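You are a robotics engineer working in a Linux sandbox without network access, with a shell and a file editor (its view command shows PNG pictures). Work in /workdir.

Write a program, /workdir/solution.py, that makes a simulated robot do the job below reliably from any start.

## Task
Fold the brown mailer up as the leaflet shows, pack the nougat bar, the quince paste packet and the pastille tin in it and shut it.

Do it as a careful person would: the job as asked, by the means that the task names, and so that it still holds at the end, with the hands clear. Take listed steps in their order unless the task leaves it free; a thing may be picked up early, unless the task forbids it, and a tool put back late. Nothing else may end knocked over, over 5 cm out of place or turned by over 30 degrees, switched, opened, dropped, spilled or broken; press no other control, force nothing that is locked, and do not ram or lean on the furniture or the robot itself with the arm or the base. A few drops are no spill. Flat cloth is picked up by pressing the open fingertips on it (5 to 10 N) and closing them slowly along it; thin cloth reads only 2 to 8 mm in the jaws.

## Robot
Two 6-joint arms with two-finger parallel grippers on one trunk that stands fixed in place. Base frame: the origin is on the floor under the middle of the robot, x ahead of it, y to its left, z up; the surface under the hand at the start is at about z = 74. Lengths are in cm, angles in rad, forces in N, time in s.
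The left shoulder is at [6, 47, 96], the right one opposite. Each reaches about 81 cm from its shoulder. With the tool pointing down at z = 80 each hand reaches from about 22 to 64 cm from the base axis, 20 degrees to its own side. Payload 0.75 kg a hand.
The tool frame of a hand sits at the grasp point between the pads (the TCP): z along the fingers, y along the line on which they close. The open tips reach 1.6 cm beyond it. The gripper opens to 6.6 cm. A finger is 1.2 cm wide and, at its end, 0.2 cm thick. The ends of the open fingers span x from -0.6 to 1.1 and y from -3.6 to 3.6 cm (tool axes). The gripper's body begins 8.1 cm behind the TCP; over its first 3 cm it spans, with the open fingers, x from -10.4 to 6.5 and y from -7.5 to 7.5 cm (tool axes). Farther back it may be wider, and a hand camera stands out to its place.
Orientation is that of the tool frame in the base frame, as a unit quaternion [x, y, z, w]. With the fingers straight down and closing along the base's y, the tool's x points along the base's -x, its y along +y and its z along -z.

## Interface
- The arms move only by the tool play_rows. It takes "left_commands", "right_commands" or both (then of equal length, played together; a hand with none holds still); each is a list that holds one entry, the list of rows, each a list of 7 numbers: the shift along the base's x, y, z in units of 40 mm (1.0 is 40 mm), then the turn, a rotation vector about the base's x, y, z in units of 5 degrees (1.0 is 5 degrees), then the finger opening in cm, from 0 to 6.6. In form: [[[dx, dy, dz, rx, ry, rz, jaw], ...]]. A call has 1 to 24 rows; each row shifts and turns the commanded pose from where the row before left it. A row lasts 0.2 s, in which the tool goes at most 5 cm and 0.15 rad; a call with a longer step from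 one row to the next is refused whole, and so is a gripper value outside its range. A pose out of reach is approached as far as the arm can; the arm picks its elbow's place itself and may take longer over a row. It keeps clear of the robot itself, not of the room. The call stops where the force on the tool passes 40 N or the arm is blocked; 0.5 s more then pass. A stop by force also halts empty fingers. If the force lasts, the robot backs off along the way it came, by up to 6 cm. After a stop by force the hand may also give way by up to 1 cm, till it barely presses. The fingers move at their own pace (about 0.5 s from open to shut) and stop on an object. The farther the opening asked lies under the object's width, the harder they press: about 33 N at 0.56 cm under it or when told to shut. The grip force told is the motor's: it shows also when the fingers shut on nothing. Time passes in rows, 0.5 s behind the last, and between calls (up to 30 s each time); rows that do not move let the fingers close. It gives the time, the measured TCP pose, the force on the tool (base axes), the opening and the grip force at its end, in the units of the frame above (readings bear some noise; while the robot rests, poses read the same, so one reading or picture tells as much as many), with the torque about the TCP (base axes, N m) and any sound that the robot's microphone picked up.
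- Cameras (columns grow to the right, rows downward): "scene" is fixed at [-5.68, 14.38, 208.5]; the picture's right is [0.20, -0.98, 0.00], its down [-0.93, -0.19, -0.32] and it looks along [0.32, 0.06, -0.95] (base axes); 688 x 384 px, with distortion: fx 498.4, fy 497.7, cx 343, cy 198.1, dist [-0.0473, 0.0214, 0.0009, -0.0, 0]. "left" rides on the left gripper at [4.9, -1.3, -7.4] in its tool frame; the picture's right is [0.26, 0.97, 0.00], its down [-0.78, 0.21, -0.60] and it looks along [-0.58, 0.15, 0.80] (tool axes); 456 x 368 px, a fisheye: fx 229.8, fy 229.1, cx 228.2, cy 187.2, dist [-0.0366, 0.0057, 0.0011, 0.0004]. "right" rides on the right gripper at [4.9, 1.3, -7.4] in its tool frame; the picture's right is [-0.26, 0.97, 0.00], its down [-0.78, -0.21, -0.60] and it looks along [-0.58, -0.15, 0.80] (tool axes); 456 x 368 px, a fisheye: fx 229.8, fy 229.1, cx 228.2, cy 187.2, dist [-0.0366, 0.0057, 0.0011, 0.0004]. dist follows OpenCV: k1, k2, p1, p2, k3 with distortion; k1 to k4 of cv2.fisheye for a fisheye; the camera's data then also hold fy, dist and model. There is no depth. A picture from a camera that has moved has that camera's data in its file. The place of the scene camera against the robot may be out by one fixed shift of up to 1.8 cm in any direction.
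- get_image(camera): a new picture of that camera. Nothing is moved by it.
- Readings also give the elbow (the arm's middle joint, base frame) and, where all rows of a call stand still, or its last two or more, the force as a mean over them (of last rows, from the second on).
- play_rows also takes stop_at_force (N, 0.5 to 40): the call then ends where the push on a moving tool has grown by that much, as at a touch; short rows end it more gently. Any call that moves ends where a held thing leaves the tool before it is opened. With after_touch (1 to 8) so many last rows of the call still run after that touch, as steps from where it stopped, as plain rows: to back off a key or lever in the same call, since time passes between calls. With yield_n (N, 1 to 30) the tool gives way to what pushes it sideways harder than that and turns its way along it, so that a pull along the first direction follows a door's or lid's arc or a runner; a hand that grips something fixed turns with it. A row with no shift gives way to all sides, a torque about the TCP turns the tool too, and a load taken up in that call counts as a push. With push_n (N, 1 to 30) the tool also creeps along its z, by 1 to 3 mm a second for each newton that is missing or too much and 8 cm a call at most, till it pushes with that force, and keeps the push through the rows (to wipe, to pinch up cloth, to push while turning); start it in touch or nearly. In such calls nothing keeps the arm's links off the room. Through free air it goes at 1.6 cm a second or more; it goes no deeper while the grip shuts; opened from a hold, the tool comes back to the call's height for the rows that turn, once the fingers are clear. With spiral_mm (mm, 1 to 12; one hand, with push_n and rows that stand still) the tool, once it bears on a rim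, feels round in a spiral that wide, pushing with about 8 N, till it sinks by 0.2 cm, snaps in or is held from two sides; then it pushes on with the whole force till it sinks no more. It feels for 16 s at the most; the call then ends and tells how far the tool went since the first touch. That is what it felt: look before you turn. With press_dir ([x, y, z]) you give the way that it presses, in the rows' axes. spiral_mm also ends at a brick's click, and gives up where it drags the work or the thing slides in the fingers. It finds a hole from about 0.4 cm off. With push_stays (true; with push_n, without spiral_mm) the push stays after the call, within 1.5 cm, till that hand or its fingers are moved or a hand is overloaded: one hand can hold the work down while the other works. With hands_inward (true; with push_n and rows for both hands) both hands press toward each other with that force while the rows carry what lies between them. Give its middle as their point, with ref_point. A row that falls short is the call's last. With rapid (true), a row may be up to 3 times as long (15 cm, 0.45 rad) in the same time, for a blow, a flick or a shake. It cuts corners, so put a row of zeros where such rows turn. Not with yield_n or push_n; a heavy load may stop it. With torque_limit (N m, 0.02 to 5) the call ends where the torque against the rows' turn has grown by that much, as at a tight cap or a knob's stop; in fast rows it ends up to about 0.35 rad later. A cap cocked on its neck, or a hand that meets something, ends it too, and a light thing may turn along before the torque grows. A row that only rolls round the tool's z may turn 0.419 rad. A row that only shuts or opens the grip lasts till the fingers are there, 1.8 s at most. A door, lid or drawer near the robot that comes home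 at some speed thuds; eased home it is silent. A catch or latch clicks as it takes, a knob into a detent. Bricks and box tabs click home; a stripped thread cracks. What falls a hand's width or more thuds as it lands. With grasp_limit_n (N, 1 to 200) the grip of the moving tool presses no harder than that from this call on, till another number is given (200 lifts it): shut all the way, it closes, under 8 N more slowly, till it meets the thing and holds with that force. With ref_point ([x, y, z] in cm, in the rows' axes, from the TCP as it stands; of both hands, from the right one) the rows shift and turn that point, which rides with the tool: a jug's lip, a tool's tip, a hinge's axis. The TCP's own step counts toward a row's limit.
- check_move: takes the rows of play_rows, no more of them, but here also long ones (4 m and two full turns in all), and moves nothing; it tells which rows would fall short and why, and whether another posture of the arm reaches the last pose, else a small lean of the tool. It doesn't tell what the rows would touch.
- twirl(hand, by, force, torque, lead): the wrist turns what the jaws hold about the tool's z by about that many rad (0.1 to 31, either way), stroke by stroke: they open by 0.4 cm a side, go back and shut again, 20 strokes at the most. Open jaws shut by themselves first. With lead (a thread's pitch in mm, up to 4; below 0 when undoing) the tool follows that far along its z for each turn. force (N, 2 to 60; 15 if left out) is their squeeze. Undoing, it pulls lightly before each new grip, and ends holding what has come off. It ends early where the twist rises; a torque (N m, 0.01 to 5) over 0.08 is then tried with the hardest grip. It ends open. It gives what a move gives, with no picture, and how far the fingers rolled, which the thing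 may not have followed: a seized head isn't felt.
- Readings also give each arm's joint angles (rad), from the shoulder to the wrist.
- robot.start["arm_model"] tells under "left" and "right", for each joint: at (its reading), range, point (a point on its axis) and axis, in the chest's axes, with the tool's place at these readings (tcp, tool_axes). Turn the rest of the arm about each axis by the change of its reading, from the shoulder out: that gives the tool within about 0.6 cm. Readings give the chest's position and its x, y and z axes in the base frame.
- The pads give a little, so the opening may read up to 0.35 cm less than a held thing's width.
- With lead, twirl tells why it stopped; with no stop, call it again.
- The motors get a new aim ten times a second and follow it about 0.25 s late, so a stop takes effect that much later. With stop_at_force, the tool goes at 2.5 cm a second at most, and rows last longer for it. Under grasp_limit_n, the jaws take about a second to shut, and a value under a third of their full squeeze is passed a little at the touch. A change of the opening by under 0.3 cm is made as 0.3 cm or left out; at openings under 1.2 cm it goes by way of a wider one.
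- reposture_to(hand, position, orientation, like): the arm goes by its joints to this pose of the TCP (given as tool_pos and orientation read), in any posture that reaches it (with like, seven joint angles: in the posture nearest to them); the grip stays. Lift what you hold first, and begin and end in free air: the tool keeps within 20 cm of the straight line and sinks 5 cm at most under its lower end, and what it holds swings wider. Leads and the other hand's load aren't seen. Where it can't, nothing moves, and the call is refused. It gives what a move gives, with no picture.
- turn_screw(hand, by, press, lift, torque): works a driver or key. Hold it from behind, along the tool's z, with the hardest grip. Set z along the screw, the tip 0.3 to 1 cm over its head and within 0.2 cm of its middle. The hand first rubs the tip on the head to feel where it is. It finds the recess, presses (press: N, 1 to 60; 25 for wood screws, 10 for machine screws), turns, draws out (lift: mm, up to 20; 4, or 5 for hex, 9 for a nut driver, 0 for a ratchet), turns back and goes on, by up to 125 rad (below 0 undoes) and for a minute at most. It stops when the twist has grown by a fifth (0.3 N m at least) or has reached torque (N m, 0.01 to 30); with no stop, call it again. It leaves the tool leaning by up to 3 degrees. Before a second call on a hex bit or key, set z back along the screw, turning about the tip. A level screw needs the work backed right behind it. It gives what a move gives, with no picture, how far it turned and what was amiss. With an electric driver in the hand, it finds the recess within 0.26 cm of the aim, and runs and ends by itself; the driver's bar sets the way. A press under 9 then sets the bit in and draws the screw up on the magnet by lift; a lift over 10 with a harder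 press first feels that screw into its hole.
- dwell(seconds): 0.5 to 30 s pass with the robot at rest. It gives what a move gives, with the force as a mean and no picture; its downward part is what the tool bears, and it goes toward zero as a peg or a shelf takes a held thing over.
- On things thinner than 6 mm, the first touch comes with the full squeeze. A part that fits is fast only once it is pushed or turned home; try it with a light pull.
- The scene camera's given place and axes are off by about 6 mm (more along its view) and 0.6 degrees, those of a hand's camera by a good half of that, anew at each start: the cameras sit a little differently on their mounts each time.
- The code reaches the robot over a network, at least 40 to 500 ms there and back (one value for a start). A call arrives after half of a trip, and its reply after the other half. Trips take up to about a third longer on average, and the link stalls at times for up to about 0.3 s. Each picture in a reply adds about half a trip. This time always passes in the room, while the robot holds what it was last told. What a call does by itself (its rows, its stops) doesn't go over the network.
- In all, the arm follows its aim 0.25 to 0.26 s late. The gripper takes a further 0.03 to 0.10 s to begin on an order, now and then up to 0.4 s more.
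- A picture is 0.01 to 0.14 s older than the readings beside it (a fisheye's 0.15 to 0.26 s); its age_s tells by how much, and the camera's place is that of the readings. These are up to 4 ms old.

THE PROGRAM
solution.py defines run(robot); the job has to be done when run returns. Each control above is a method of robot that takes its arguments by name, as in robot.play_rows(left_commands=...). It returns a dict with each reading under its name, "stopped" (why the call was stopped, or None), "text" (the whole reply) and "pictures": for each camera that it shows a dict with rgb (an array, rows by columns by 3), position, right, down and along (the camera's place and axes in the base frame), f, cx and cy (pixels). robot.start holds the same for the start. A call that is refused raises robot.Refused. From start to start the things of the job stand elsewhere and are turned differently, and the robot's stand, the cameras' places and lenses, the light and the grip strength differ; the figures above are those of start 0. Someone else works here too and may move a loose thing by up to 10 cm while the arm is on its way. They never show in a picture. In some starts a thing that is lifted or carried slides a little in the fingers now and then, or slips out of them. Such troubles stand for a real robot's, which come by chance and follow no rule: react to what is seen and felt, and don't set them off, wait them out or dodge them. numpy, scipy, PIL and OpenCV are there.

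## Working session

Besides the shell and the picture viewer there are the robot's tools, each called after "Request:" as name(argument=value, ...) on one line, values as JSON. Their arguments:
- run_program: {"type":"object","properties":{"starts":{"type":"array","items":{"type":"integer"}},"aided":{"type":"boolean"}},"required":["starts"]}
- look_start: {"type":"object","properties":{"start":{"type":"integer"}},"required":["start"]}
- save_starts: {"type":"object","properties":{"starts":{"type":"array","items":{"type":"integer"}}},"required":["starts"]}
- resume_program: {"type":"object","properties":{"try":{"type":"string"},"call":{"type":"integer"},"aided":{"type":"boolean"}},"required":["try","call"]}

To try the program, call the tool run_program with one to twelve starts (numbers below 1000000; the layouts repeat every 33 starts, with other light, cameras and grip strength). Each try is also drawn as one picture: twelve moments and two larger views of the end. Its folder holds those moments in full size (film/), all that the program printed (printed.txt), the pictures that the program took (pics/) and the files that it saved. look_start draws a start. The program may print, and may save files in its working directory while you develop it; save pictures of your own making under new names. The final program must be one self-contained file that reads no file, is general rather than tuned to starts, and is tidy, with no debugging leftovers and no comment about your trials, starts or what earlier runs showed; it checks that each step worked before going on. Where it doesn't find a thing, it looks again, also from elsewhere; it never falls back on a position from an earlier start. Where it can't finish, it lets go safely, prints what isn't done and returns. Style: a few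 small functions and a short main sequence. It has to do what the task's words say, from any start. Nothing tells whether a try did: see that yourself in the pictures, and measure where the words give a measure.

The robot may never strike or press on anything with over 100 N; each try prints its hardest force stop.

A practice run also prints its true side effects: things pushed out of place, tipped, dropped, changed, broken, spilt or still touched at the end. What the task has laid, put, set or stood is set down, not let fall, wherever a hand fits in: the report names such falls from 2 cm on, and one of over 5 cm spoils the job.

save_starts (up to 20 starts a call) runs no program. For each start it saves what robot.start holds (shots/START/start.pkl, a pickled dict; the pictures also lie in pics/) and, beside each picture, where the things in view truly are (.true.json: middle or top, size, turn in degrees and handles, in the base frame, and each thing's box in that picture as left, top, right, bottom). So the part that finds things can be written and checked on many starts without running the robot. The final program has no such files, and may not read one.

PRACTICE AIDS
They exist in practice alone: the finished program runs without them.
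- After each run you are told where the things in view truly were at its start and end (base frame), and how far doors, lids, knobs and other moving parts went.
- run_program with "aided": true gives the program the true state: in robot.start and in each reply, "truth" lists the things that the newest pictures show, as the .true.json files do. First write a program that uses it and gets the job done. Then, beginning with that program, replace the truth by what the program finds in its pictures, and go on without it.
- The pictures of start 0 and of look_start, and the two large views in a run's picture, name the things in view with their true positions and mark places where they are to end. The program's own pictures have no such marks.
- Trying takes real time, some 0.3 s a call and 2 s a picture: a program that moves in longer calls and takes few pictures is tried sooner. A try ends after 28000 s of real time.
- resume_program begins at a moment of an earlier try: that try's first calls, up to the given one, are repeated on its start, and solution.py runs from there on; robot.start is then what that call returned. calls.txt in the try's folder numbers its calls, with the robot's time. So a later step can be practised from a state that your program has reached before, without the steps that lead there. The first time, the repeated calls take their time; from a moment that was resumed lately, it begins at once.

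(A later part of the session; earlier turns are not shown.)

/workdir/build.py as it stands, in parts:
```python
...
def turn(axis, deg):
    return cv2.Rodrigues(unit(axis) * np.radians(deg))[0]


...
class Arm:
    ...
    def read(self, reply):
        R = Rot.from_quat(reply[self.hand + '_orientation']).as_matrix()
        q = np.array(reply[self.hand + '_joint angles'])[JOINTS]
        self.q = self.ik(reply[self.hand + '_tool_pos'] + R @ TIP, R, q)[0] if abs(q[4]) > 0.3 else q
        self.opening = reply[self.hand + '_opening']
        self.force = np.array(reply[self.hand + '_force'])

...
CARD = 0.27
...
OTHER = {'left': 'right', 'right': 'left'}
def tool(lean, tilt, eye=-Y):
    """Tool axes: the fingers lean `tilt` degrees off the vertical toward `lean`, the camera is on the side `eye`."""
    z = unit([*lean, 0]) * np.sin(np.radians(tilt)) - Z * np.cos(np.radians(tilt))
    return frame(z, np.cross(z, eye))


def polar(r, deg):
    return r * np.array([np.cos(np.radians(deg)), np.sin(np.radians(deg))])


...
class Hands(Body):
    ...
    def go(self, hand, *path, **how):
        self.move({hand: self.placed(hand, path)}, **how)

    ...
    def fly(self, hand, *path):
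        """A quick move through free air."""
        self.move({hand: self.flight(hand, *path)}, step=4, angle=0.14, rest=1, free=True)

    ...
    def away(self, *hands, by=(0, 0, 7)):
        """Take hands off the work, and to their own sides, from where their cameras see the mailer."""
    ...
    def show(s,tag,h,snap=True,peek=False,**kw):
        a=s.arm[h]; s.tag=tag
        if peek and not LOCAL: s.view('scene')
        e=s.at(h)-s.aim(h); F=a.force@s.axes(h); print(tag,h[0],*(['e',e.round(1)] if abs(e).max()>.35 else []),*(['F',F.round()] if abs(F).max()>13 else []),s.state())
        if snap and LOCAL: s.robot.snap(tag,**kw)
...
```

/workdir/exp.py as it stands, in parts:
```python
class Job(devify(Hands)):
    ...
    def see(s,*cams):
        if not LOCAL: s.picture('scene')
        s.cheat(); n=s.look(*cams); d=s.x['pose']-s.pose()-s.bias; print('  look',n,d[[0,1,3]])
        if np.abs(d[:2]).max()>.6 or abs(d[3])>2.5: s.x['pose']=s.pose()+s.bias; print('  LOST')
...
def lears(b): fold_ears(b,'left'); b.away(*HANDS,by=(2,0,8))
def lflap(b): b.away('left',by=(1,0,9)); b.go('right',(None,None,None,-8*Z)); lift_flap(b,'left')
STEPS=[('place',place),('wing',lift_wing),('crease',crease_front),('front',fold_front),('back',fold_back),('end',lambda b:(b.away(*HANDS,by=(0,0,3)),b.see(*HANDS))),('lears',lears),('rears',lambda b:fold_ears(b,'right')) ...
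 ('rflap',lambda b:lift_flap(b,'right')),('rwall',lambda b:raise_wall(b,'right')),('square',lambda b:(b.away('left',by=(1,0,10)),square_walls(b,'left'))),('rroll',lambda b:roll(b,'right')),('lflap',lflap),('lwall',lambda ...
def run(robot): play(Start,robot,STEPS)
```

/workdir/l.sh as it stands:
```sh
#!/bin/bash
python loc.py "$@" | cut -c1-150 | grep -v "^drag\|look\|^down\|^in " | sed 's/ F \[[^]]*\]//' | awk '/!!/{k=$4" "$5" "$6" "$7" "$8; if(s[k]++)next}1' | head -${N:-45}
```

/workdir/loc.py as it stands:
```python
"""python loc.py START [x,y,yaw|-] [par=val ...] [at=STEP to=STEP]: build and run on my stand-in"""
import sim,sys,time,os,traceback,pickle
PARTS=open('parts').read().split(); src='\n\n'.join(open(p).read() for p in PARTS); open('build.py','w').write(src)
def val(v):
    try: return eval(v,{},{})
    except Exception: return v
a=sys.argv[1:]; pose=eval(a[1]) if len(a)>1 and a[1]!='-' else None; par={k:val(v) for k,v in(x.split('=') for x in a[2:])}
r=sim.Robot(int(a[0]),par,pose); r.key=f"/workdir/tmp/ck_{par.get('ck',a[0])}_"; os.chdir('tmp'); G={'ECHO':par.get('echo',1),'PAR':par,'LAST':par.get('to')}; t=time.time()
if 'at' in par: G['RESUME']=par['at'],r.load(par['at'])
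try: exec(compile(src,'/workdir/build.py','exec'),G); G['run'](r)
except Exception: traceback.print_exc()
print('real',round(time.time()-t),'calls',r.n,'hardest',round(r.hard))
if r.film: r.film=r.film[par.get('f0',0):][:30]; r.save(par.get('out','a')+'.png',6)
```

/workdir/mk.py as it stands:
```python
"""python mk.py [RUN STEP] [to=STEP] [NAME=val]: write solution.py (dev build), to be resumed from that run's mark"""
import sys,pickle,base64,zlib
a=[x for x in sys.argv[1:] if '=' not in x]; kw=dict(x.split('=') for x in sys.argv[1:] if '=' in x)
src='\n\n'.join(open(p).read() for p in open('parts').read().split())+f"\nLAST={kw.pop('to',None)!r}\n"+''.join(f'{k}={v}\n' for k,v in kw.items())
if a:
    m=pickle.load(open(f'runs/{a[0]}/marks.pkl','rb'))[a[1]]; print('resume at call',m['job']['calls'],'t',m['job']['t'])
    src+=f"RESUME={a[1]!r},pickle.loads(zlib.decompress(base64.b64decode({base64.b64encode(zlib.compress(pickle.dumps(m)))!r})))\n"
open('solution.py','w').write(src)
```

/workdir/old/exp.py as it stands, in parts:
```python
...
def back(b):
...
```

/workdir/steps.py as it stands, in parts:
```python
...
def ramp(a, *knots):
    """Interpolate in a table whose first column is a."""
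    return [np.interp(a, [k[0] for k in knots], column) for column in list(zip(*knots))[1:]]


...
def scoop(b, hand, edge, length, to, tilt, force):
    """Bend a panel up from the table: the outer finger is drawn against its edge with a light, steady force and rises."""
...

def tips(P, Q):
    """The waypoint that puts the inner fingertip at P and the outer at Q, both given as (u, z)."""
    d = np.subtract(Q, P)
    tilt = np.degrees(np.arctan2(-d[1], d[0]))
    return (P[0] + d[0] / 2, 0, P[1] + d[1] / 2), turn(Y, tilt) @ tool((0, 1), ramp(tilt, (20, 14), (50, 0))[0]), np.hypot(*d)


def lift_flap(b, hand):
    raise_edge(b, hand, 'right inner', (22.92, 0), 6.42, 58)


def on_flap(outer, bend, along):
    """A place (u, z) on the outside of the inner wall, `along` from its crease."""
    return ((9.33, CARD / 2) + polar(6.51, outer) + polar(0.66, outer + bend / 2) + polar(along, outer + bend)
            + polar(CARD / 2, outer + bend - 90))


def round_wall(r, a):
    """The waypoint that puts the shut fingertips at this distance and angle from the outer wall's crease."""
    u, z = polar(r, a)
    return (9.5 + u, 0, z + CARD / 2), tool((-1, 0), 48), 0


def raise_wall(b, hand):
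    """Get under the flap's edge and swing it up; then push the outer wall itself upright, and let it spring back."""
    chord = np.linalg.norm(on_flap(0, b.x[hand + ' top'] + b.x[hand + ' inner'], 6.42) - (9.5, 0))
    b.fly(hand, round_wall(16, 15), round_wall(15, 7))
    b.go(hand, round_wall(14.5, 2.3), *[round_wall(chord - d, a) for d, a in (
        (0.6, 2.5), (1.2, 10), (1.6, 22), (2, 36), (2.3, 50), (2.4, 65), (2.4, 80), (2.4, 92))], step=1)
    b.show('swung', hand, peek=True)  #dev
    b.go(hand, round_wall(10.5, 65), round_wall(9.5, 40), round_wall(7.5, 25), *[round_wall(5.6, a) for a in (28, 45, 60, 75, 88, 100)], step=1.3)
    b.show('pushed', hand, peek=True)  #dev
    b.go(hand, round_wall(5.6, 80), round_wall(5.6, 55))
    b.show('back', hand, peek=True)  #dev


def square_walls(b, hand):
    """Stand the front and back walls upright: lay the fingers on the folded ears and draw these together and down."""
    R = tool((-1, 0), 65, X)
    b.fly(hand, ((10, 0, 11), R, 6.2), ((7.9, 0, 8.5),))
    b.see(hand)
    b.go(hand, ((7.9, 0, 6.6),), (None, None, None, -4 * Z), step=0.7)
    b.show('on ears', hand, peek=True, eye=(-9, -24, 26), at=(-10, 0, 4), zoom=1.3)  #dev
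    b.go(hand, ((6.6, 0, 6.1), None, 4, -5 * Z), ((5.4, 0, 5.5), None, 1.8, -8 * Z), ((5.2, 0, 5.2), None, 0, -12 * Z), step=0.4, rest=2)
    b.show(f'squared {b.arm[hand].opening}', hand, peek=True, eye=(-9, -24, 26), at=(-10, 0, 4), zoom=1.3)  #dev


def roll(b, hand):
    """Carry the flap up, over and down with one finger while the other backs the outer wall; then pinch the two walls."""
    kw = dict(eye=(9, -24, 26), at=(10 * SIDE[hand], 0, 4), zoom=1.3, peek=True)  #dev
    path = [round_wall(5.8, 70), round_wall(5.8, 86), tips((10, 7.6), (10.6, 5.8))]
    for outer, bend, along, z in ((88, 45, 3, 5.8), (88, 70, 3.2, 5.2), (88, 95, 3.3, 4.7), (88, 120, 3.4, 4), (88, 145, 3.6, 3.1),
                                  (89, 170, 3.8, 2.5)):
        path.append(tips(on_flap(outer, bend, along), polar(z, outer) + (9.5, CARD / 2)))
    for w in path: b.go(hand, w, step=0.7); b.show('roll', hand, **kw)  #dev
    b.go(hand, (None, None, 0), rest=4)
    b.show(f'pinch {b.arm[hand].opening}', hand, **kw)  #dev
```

View /workdir/tmp/a.png

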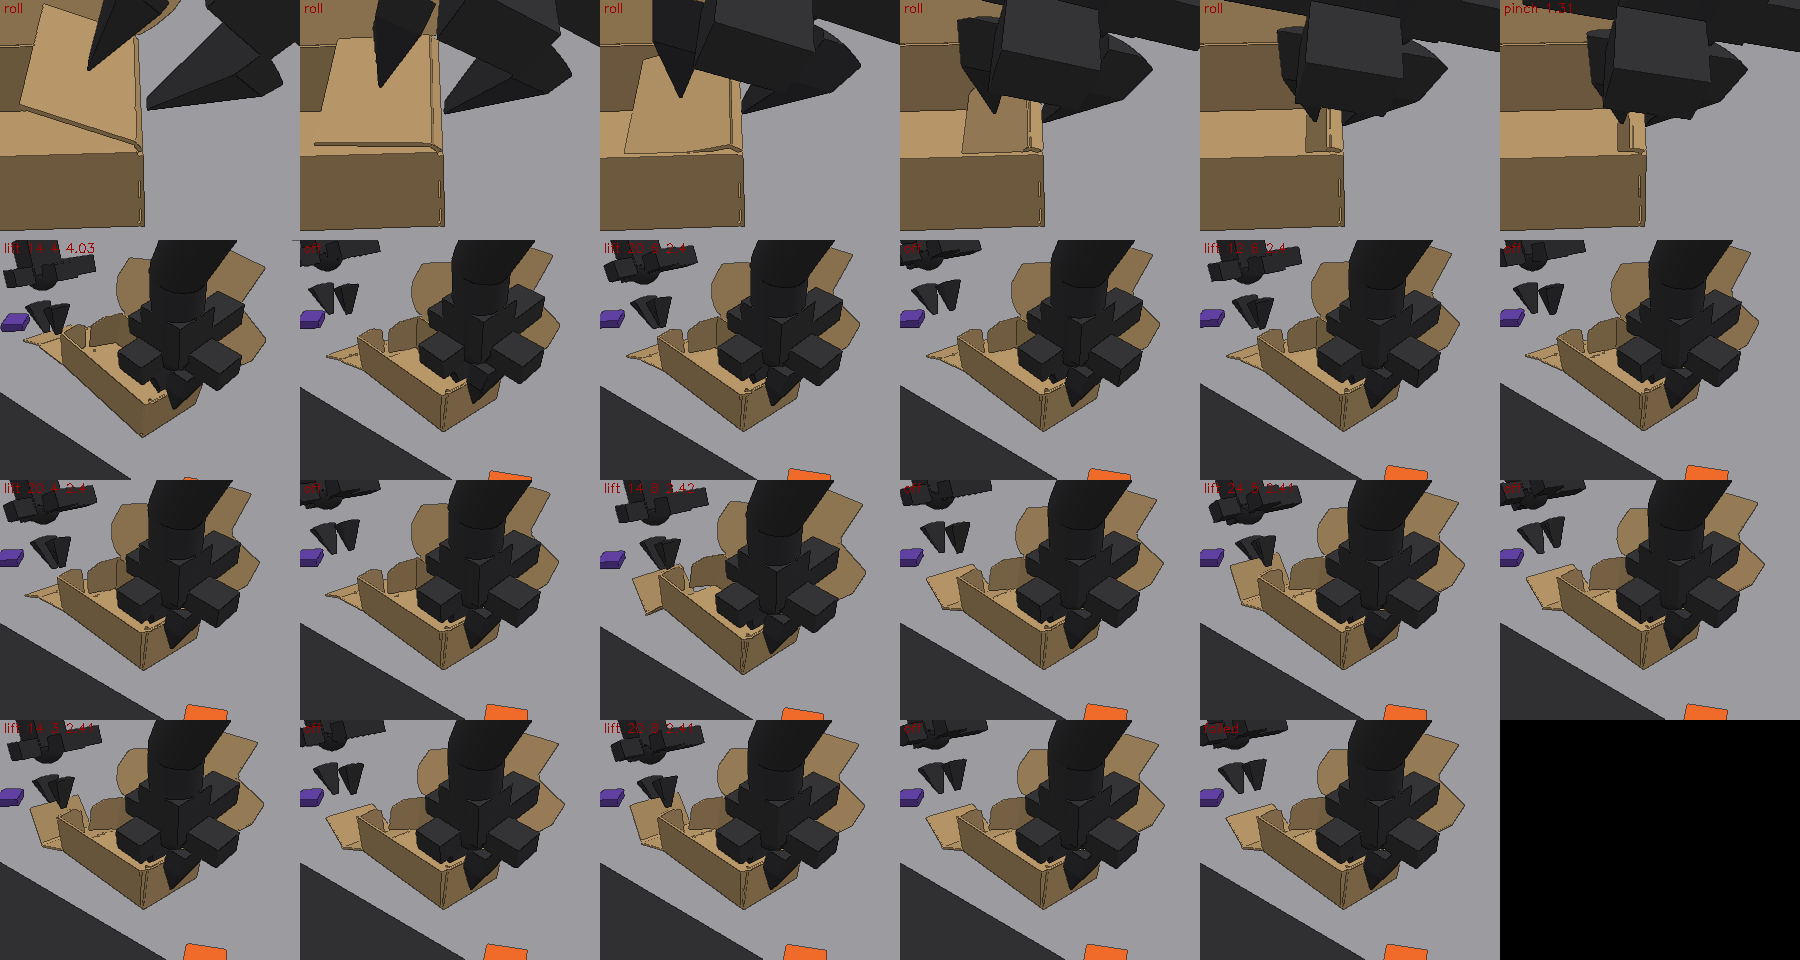

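```bash
cd /workdir && python - <<'E'
s=open('steps.py').read()
a=s.index("def raise_wall"); c=s.index("def square_walls")
s=s[:a]+'''def wall_grip(lean, tipped=0):
    """The pinch on a finished side wall, leaning outward, with the box tipped about that wall's foot."""
    S, foot = turn(Y, tipped), np.array([9.5, 0, 0])
    return foot + S @ (-0.5, 0, 2.6), S @ turn(Y, lean) @ tool((0, 1), 14), 0


def raise_wall(b, hand, tipping=False):
    """Get under the flap's edge and swing it up; then push the outer wall itself upright, and let it spring back.

    With `tipping`, the other hand, which has hold of the opposite wall, tips the box to bring that edge off the table."""
    chord = np.linalg.norm(on_flap(0, b.x[hand + ' top'] + b.x[hand + ' inner'], 6.42) - (9.5, 0))
    arc = [round_wall(chord - d, a) for d, a in ((0.6, 2.5), (1.2, 10), (1.6, 22), (2, 36), (2.3, 50), (2.4, 65), (2.4, 80), (2.4, 92))]
    b.fly(hand, round_wall(17, 15), round_wall(16, 7))
    if tipping:
        b.go(OTHER[hand], wall_grip(5), wall_grip(5, 11), step=1, angle=0.05, rest=1)
        b.show('tipped', hand, peek=True)  #dev
        b.go(hand, round_wall(15, 2.3), *arc[:3], step=1)
        b.go(OTHER[hand], wall_grip(5), wall_grip(-7), step=1, angle=0.05, rest=1)
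        b.show('level', hand, peek=True)  #dev
    b.go(hand, *(arc[3:] if tipping else [round_wall(14.5, 2.3)] + arc), step=1)
    b.show('swung', hand, peek=True)  #dev
    b.go(hand, round_wall(10.5, 65), round_wall(9.5, 40), round_wall(7.5, 25), *[round_wall(5.6, a) for a in (28, 45, 60, 75, 88, 100)], step=1.3)
    b.show('pushed', hand, peek=True)  #dev
    b.go(hand, round_wall(5.6, 80), round_wall(5.6, 55))
    b.show('back', hand, peek=True)  #dev


'''+s[c:]
a=s.index("    for outer, bend, along, z in")
s=s[:a]+'''    for outer, bend, along, z in ((88, 45, 3, 5.8), (88, 70, 3.2, 5.2), (88, 95, 3.3, 4.7), (88, 120, 3.4, 4), (88, 145, 3.7, 3.4),
                                  (89, 165, 4.1, 2.9)):
        path.append(tips(on_flap(outer, bend, along), polar(z, outer) + (9.5, CARD / 2)))
    for k in range(0, 9, 3): b.go(hand, *path[k:k + 3], step=0.7); b.show('roll', hand, **kw)  #dev
    b.heard = ''
    b.go(hand, wall_grip(-7), rest=4)
    b.show(f'pinch {b.arm[hand].opening}', hand, **kw)  #dev
'''
open('steps.py','w').write(s)
s=open('exp.py').read()
s=s.replace("def lflap(b): b.away('left',by=(1,0,9)); b.go('right',(None,None,None,-8*Z)); lift_flap(b,'left')","def lflap(b): b.away('left',by=(1,0,9)); b.see('left'); b.show('free','right',peek=True)")
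s=s.replace("raise_wall(b,'left')","raise_wall(b,'left',True)")
open('exp.py','w').write(s)
E
time N=120 ./l.sh 6 - at=rroll
```

```text
== rroll 125 258
roll r  Ro=84 Lfe=103 Lbe=111
roll r  Ro=91 Rt=44 Ri=45
roll r e [-0.1  0.2  0.8]  Rt=67 Ri=93
TEXT [' a click']
pinch 0.93 r e [-0.1  0.3  1.1]  Rt=81 Ri=100
== lflap 129 267
free r e [-0.8  0.4  0.8]  B=90 lid=-37 Lfe=76 Lbe=75
== lwall 134 276
tipped l t13 B=83
level l box[-0.1 -0.4 -0.7] F=85 Lo=23 Lt=9 Li=8
swung l box[-0.1 -0.5 -0.9] lid=-33 Lo=60 Lt=39 Li=33 Lfe=83 Lbe=83
pushed l  Lo=41 Lt=77 Li=56 Lfe=145 Lbe=145
back l t2 Lo=9 Lt=74 Li=59 Lfe=79 Lbe=79
== lroll 141 298
roll l t2 Lo=25 Lfe=90 Lbe=90
roll l t2 Lt=80 Li=64 Lfe=107 Lbe=107
   !! call 19: near left rail / right rail 2
roll l box[-0.1 -0.4 -1. ]t2 Lo=16 Li=78 Lfe=95 Lbe=94
pinch 0.31 l e [-0.3  0.2  0.5] box[-0.1 -0.5 -1. ] Lo=25 Lt=48 Li=46 Lfe=102 Lbe=100
== free 145 308
open l box[-0.1 -0.4 -0.9] Lo=27 Lt=45 Lfe=79 Lbe=79
   !! call 23: near left finger-1 / right rail 2
out l t2 Lo=31 Li=42
open r e [-0.4  0.2  0.2] box[-0.1 -0.4 -1.2] Ri=95
out r box[-0.1 -0.4 -1.2] F=83
== last 155 320
time 319.9
real 23 calls 30 hardest 35
real	0m23.999s
user	0m23.827s
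sys	0m0.131s
```

View /workdir/tmp/a.png

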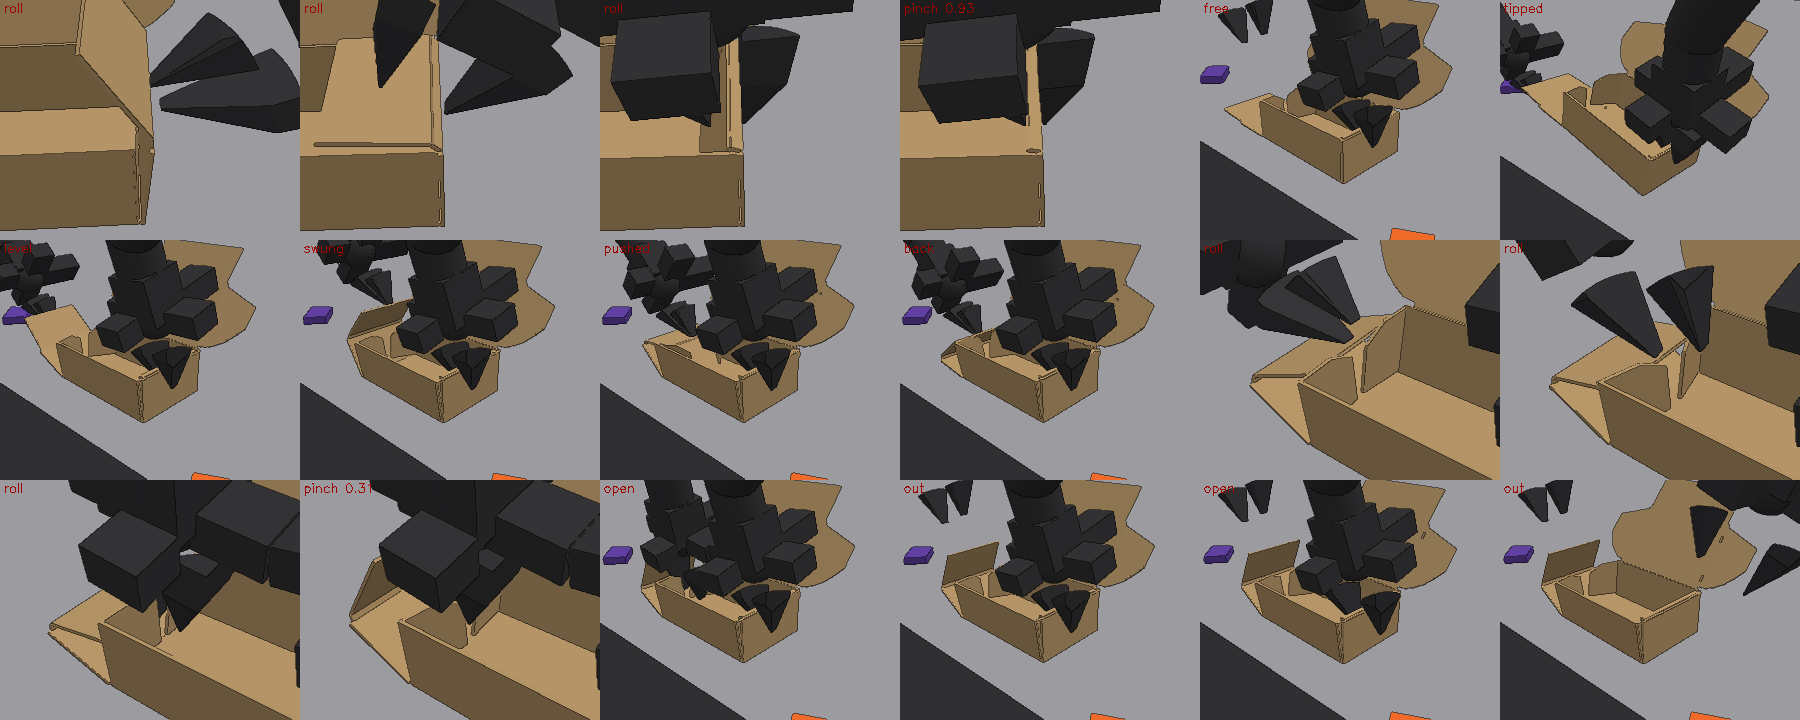

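```bash
cd /workdir && python - <<'E'
s=open('steps.py').read()
s=s.replace("""    b.go(hand, round_wall(10.5, 65), round_wall(9.5, 40), round_wall(7.5, 25), *[round_wall(5.6, a) for a in (28, 45, 60, 75, 88, 100)], step=1.3)
""","""    b.go(hand, round_wall(11, 60), round_wall(11.5, 30), round_wall(9, 11), round_wall(7, 12), step=2.5)
    b.show('under', hand, peek=True)  #dev
    b.go(hand, *[round_wall(5.5, a) for a in (17, 30, 45, 60, 75, 88, 97)], step=1.1)
""")
s=s.replace("(2.4, 80), (2.4, 92))]","(2.4, 80))]")
open('steps.py','w').write(s)
E
time N=120 ./l.sh 6 - at=rwall f0=8
```

```text
== rwall 112 223
swung r  Ro=57 Rt=14 Ri=42
under r  Ro=34 Rt=7 Ri=33
pushed r  F=72 B=66 Ro=94 Rfe=103 Rbe=100
back r  Ro=57 Rfe=76 Rbe=75
== square 117 240
on ears l  
squared 0 l  F=93 B=93 Rfe=89 Lfe=102 Rbe=89 Lbe=108
== rroll 125 257
roll r t2 Ro=84 Ri=30 Lfe=105 Lbe=111
roll r  Ro=91 Rt=45 Ri=45
roll r e [-0.1  0.2  0.8]  Rt=67 Ri=94
TEXT [' a click']
pinch 0.98 r e [-0.1  0.3  1.1]  Rt=81 Ri=100 Lfe=108 Lbe=114
== lflap 129 266
free r e [-0.7  0.4  1. ]  lid=-37 Lfe=76 Lbe=75
== lwall 134 276
tipped l t13 F=84 Lo=-3
level l box[ 0.1 -0.4 -0.8] B=87 Lo=22 Lt=11 Li=9
swung l box[ 0.  -0.6 -0.9] B=83 lid=-33 Lo=49 Lt=39 Li=33 Lfe=80 Lbe=80
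under l box[ 0.  -0.5 -0.8] Lo=28 Lt=23 Li=20 Lfe=75 Lbe=74
pushed l e [ 0.6  0.2 -0.2]  Lo=93 Lt=20 Li=17 Lfe=110 Lbe=110
back l  Lo=62 Lfe=84 Lbe=84
== lroll 142 298
roll l  Lo=87 Lfe=89 Lbe=89
roll l t2 Lo=91 Lt=55 Li=33 Lfe=93 Lbe=93
   !! call 33: near left rail / right rail 2
roll l e [0.2 0.3 0.7] t2 Lt=88 Li=76
TEXT [' a click']
pinch 1.04 l e [0.2 0.4 0.9]  Lt=85 Li=96 Lfe=90 Lbe=90
== free 146 308
open l t2 Li=93
   !! call 37: near left finger-1 / right rail 2
out l t2 Rt=85 Ri=95
open r box[ 0.1 -0.4 -1.3] 
out r box[ 0.1 -0.4 -1.3] 
== last 156 320
time 319.5
real 36 calls 44 hardest 35
real	0m37.509s
user	0m37.383s
sys	0m0.120s
```

View /workdir/tmp/a.png

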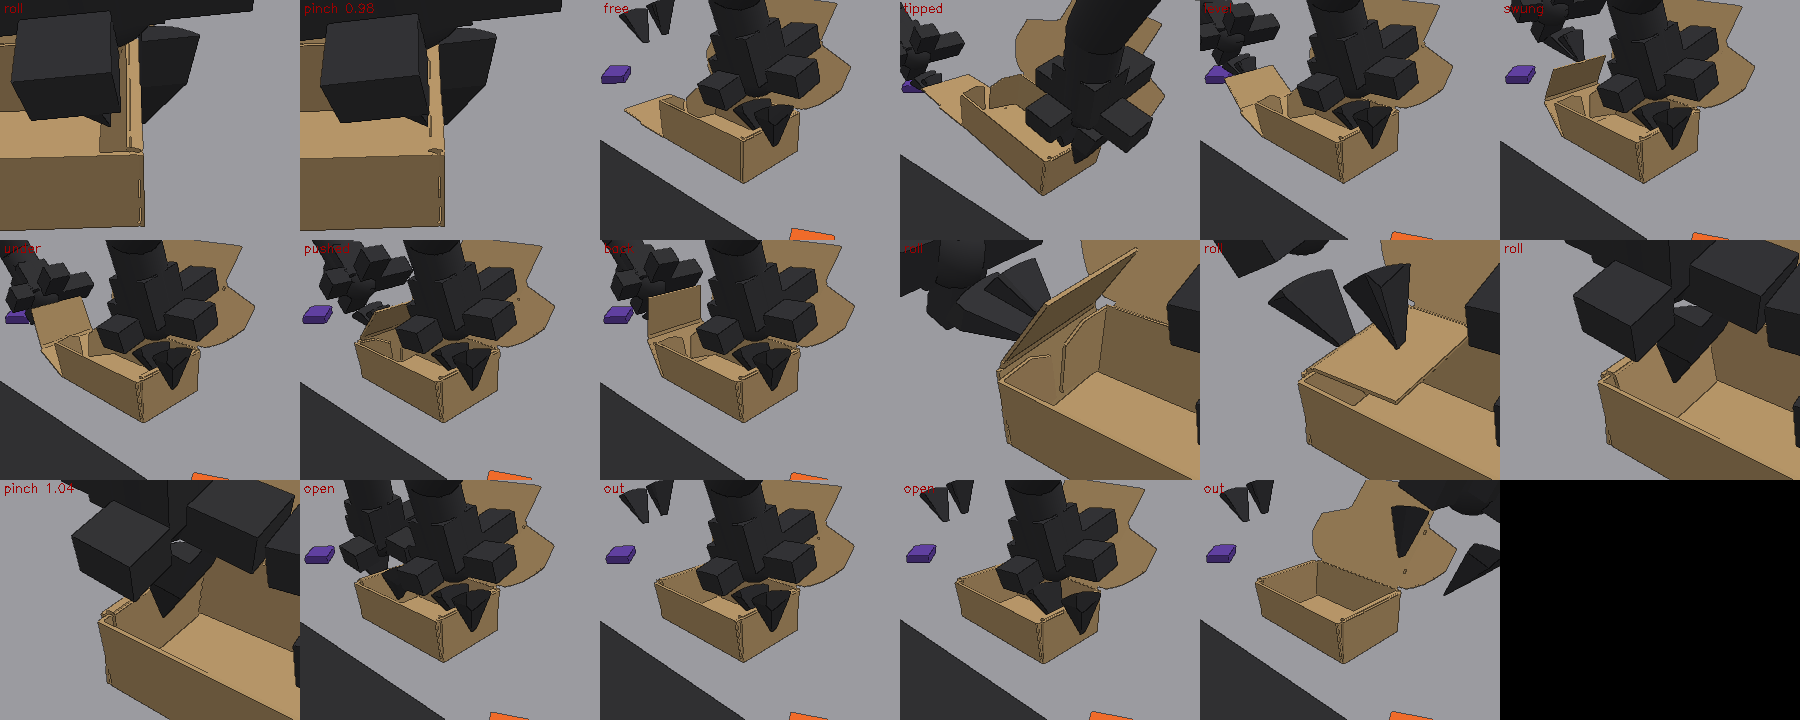

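```bash
cd /workdir && python - <<'E'
s=open('steps.py').read()
s=s.replace('''def tips(P, Q):''','''STAGGER = {'right': (-1, 24), 'left': (1, 6)}      # place along its wall and lean of each hand, which keep the two apart


def tips(hand, P, Q):''')
s=s.replace("""    return (P[0] + d[0] / 2, 0, P[1] + d[1] / 2), turn(Y, tilt) @ tool((0, 1), ramp(tilt, (20, 14), (50, 0))[0]), np.hypot(*d)
""","""    v, lean = ramp(tilt, (15, *STAGGER[hand]), (55, 0, 0))
    return (P[0] + d[0] / 2, v, P[1] + d[1] / 2), turn(Y, tilt) @ tool((0, 1), lean), np.hypot(*d)
""")
s=s.replace("def wall_grip(lean, tipped=0):","def wall_grip(hand, out, tipped=0):").replace("wall, leaning outward, with","wall, leaning `out` degrees outward, with")
s=s.replace("""    S, foot = turn(Y, tipped), np.array([9.5, 0, 0])
    return foot + S @ (-0.5, 0, 2.6), S @ turn(Y, lean) @ tool((0, 1), 14), 0""","""    S, foot, (v, lean) = turn(Y, tipped), np.array([9.5, 0, 0]), STAGGER[hand]
    return foot + S @ (-0.5, v, 2.4), S @ turn(Y, out) @ tool((0, 1), lean), 0""")
s=s.replace("wall_grip(5), wall_grip(5, 11)","wall_grip(other, 5), wall_grip(other, 5, 11)").replace("wall_grip(5), wall_grip(-7)","wall_grip(other, 5), wall_grip(other, -7)").replace("b.go(OTHER[hand], wall_grip","b.go(other, wall_grip")
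s=s.replace("    if tipping:\n","    if tipping:\n        other = OTHER[hand]\n").replace("b.go(hand, wall_grip(-7)","b.go(hand, wall_grip(hand, -7)").replace("tips((10,","tips(hand, (10,").replace("tips(on_flap","tips(hand, on_flap")
open('steps.py','w').write(s)
E
(N=150 ./l.sh 26 - out=b > tmp/l26.txt &  N=150 ./l.sh 6 - > tmp/l6.txt; wait); grep -v "^roll\|^hold" tmp/l6.txt | tail -42; grep "!!\|FAIL\|click\|LOST" tmp/l26.txt; python mk.py
```

```text
ear r  B=76 Rbe=137
ear r  F=82 B=69 Rfe=137 Rbe=75
out r  F=77 Rfe=75
== rflap 103 205
lift 14 4 2.84 r e [ 0.4 -0.1  0.4]  Rt=8 Ri=52
off r  Rt=3 Ri=33
== rwall 112 221
swung r  Ro=57 Rt=14 Ri=42
under r  Ro=34 Rt=7 Ri=33
pushed r  F=72 B=66 Ro=94 Rfe=103 Rbe=100
back r  Ro=57 Rfe=76 Rbe=75
== square 117 238
on ears l  
squared 0 l  F=93 B=93 Rfe=89 Lfe=102 Rbe=89 Lbe=108
== rroll 125 255
   !! call 127: right fast joints [0.92 0.45 1.92 0.81 0.16 0.3 ]
   !! call 127: right fast joints [0.94 0.47 1.9  0.45 0.16 0.67]
   !! call 127: right fast joints [0.96 0.49 1.89 0.14 0.19 0.98]
   !! call 128: right fast joints [ 0.98  0.5   1.87 -0.11  0.22  1.23]
TEXT [' a click']
pinch 0.93 r e [-0.   0.5  1.3]  Rt=81 Ri=100
== lflap 129 264
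free r e [-0.5  0.5  1. ]  F=90 B=89 lid=-38 Lfe=76 Lbe=76
== lwall 134 274
tipped l t13 F=85 B=83 Lo=-3
level l box[ 0.3 -0.4 -1. ] Lo=24 Lt=8 Li=8
swung l box[ 0.4 -0.5 -1.2] Lo=71 Lt=20 Li=11 Lfe=86 Lbe=86
under l box[ 0.4 -0.5 -1.3] Lo=39 Lt=11 Li=3 Lfe=77 Lbe=77
pushed l e [ 0.7  0.3 -0.2]  Lo=93 Lfe=109 Lbe=109
back l  Lo=62 Lt=9 Lfe=84 Lbe=84
== lroll 142 296
TEXT [' a click']
pinch 1.03 l e [0.2 0.1 1. ]  Lt=85 Li=95
== free 146 306
open l  Li=92
   !! call 149: near left finger-1 / right rail 2
out l box[ 0.4 -0.4 -1.5]t2 Rt=84 Ri=96
open r e [-0.4  0.1  0.2] box[ 0.4 -0.4 -1.6] 
out r box[ 0.4 -0.4 -1.6] 
== last 156 318
time 317.9
real 83 calls 156 hardest 37
   !! call 32: near left rail / platform 2
   !! call 52: near right finger1 / platform 2
   !! call 53: near right rail / platform 2
   !! call 66: near left d405 / platform 0
   !! call 100: near right eye / platform 2
   !! call 128: right fast joints [ 0.91  0.45  1.94  1.14  0.17 -0.05]
   !! call 128: right fast joints [0.93 0.45 1.93 0.78 0.15 0.32]
   !! call 128: right fast joints [0.96 0.47 1.91 0.37 0.15 0.74]
   !! call 128: right fast joints [0.98 0.49 1.89 0.05 0.18 1.07]
TEXT [' a click']
   !! call 146: near left rail / right rail 2
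TEXT [' a click']
   !! call 149: near left finger-1 / right rail 2
```

```bash
cd /workdir && sed -i 's/ramp(tilt, (15, \*STAGGER\[hand\]), (55, 0, 0))/ramp(tilt, (5, *STAGGER[hand]), (28, 0, 0))/' steps.py && N=150 ./l.sh 6 - at=rroll to=rroll; python mk.py
```

```text
== rroll 125 255
roll r t2 Ro=84 Ri=30 Lfe=105 Lbe=111
roll r  Ro=91 Rt=44 Ri=45
roll r e [-0.1  0.6  0.9]  Rt=67 Ri=93
TEXT [' a click']
pinch 0.93 r e [-0.   0.6  1.3]  Rt=81 Ri=100
== lflap 129 265
time 264.7
real 4 calls 4 hardest 32
```

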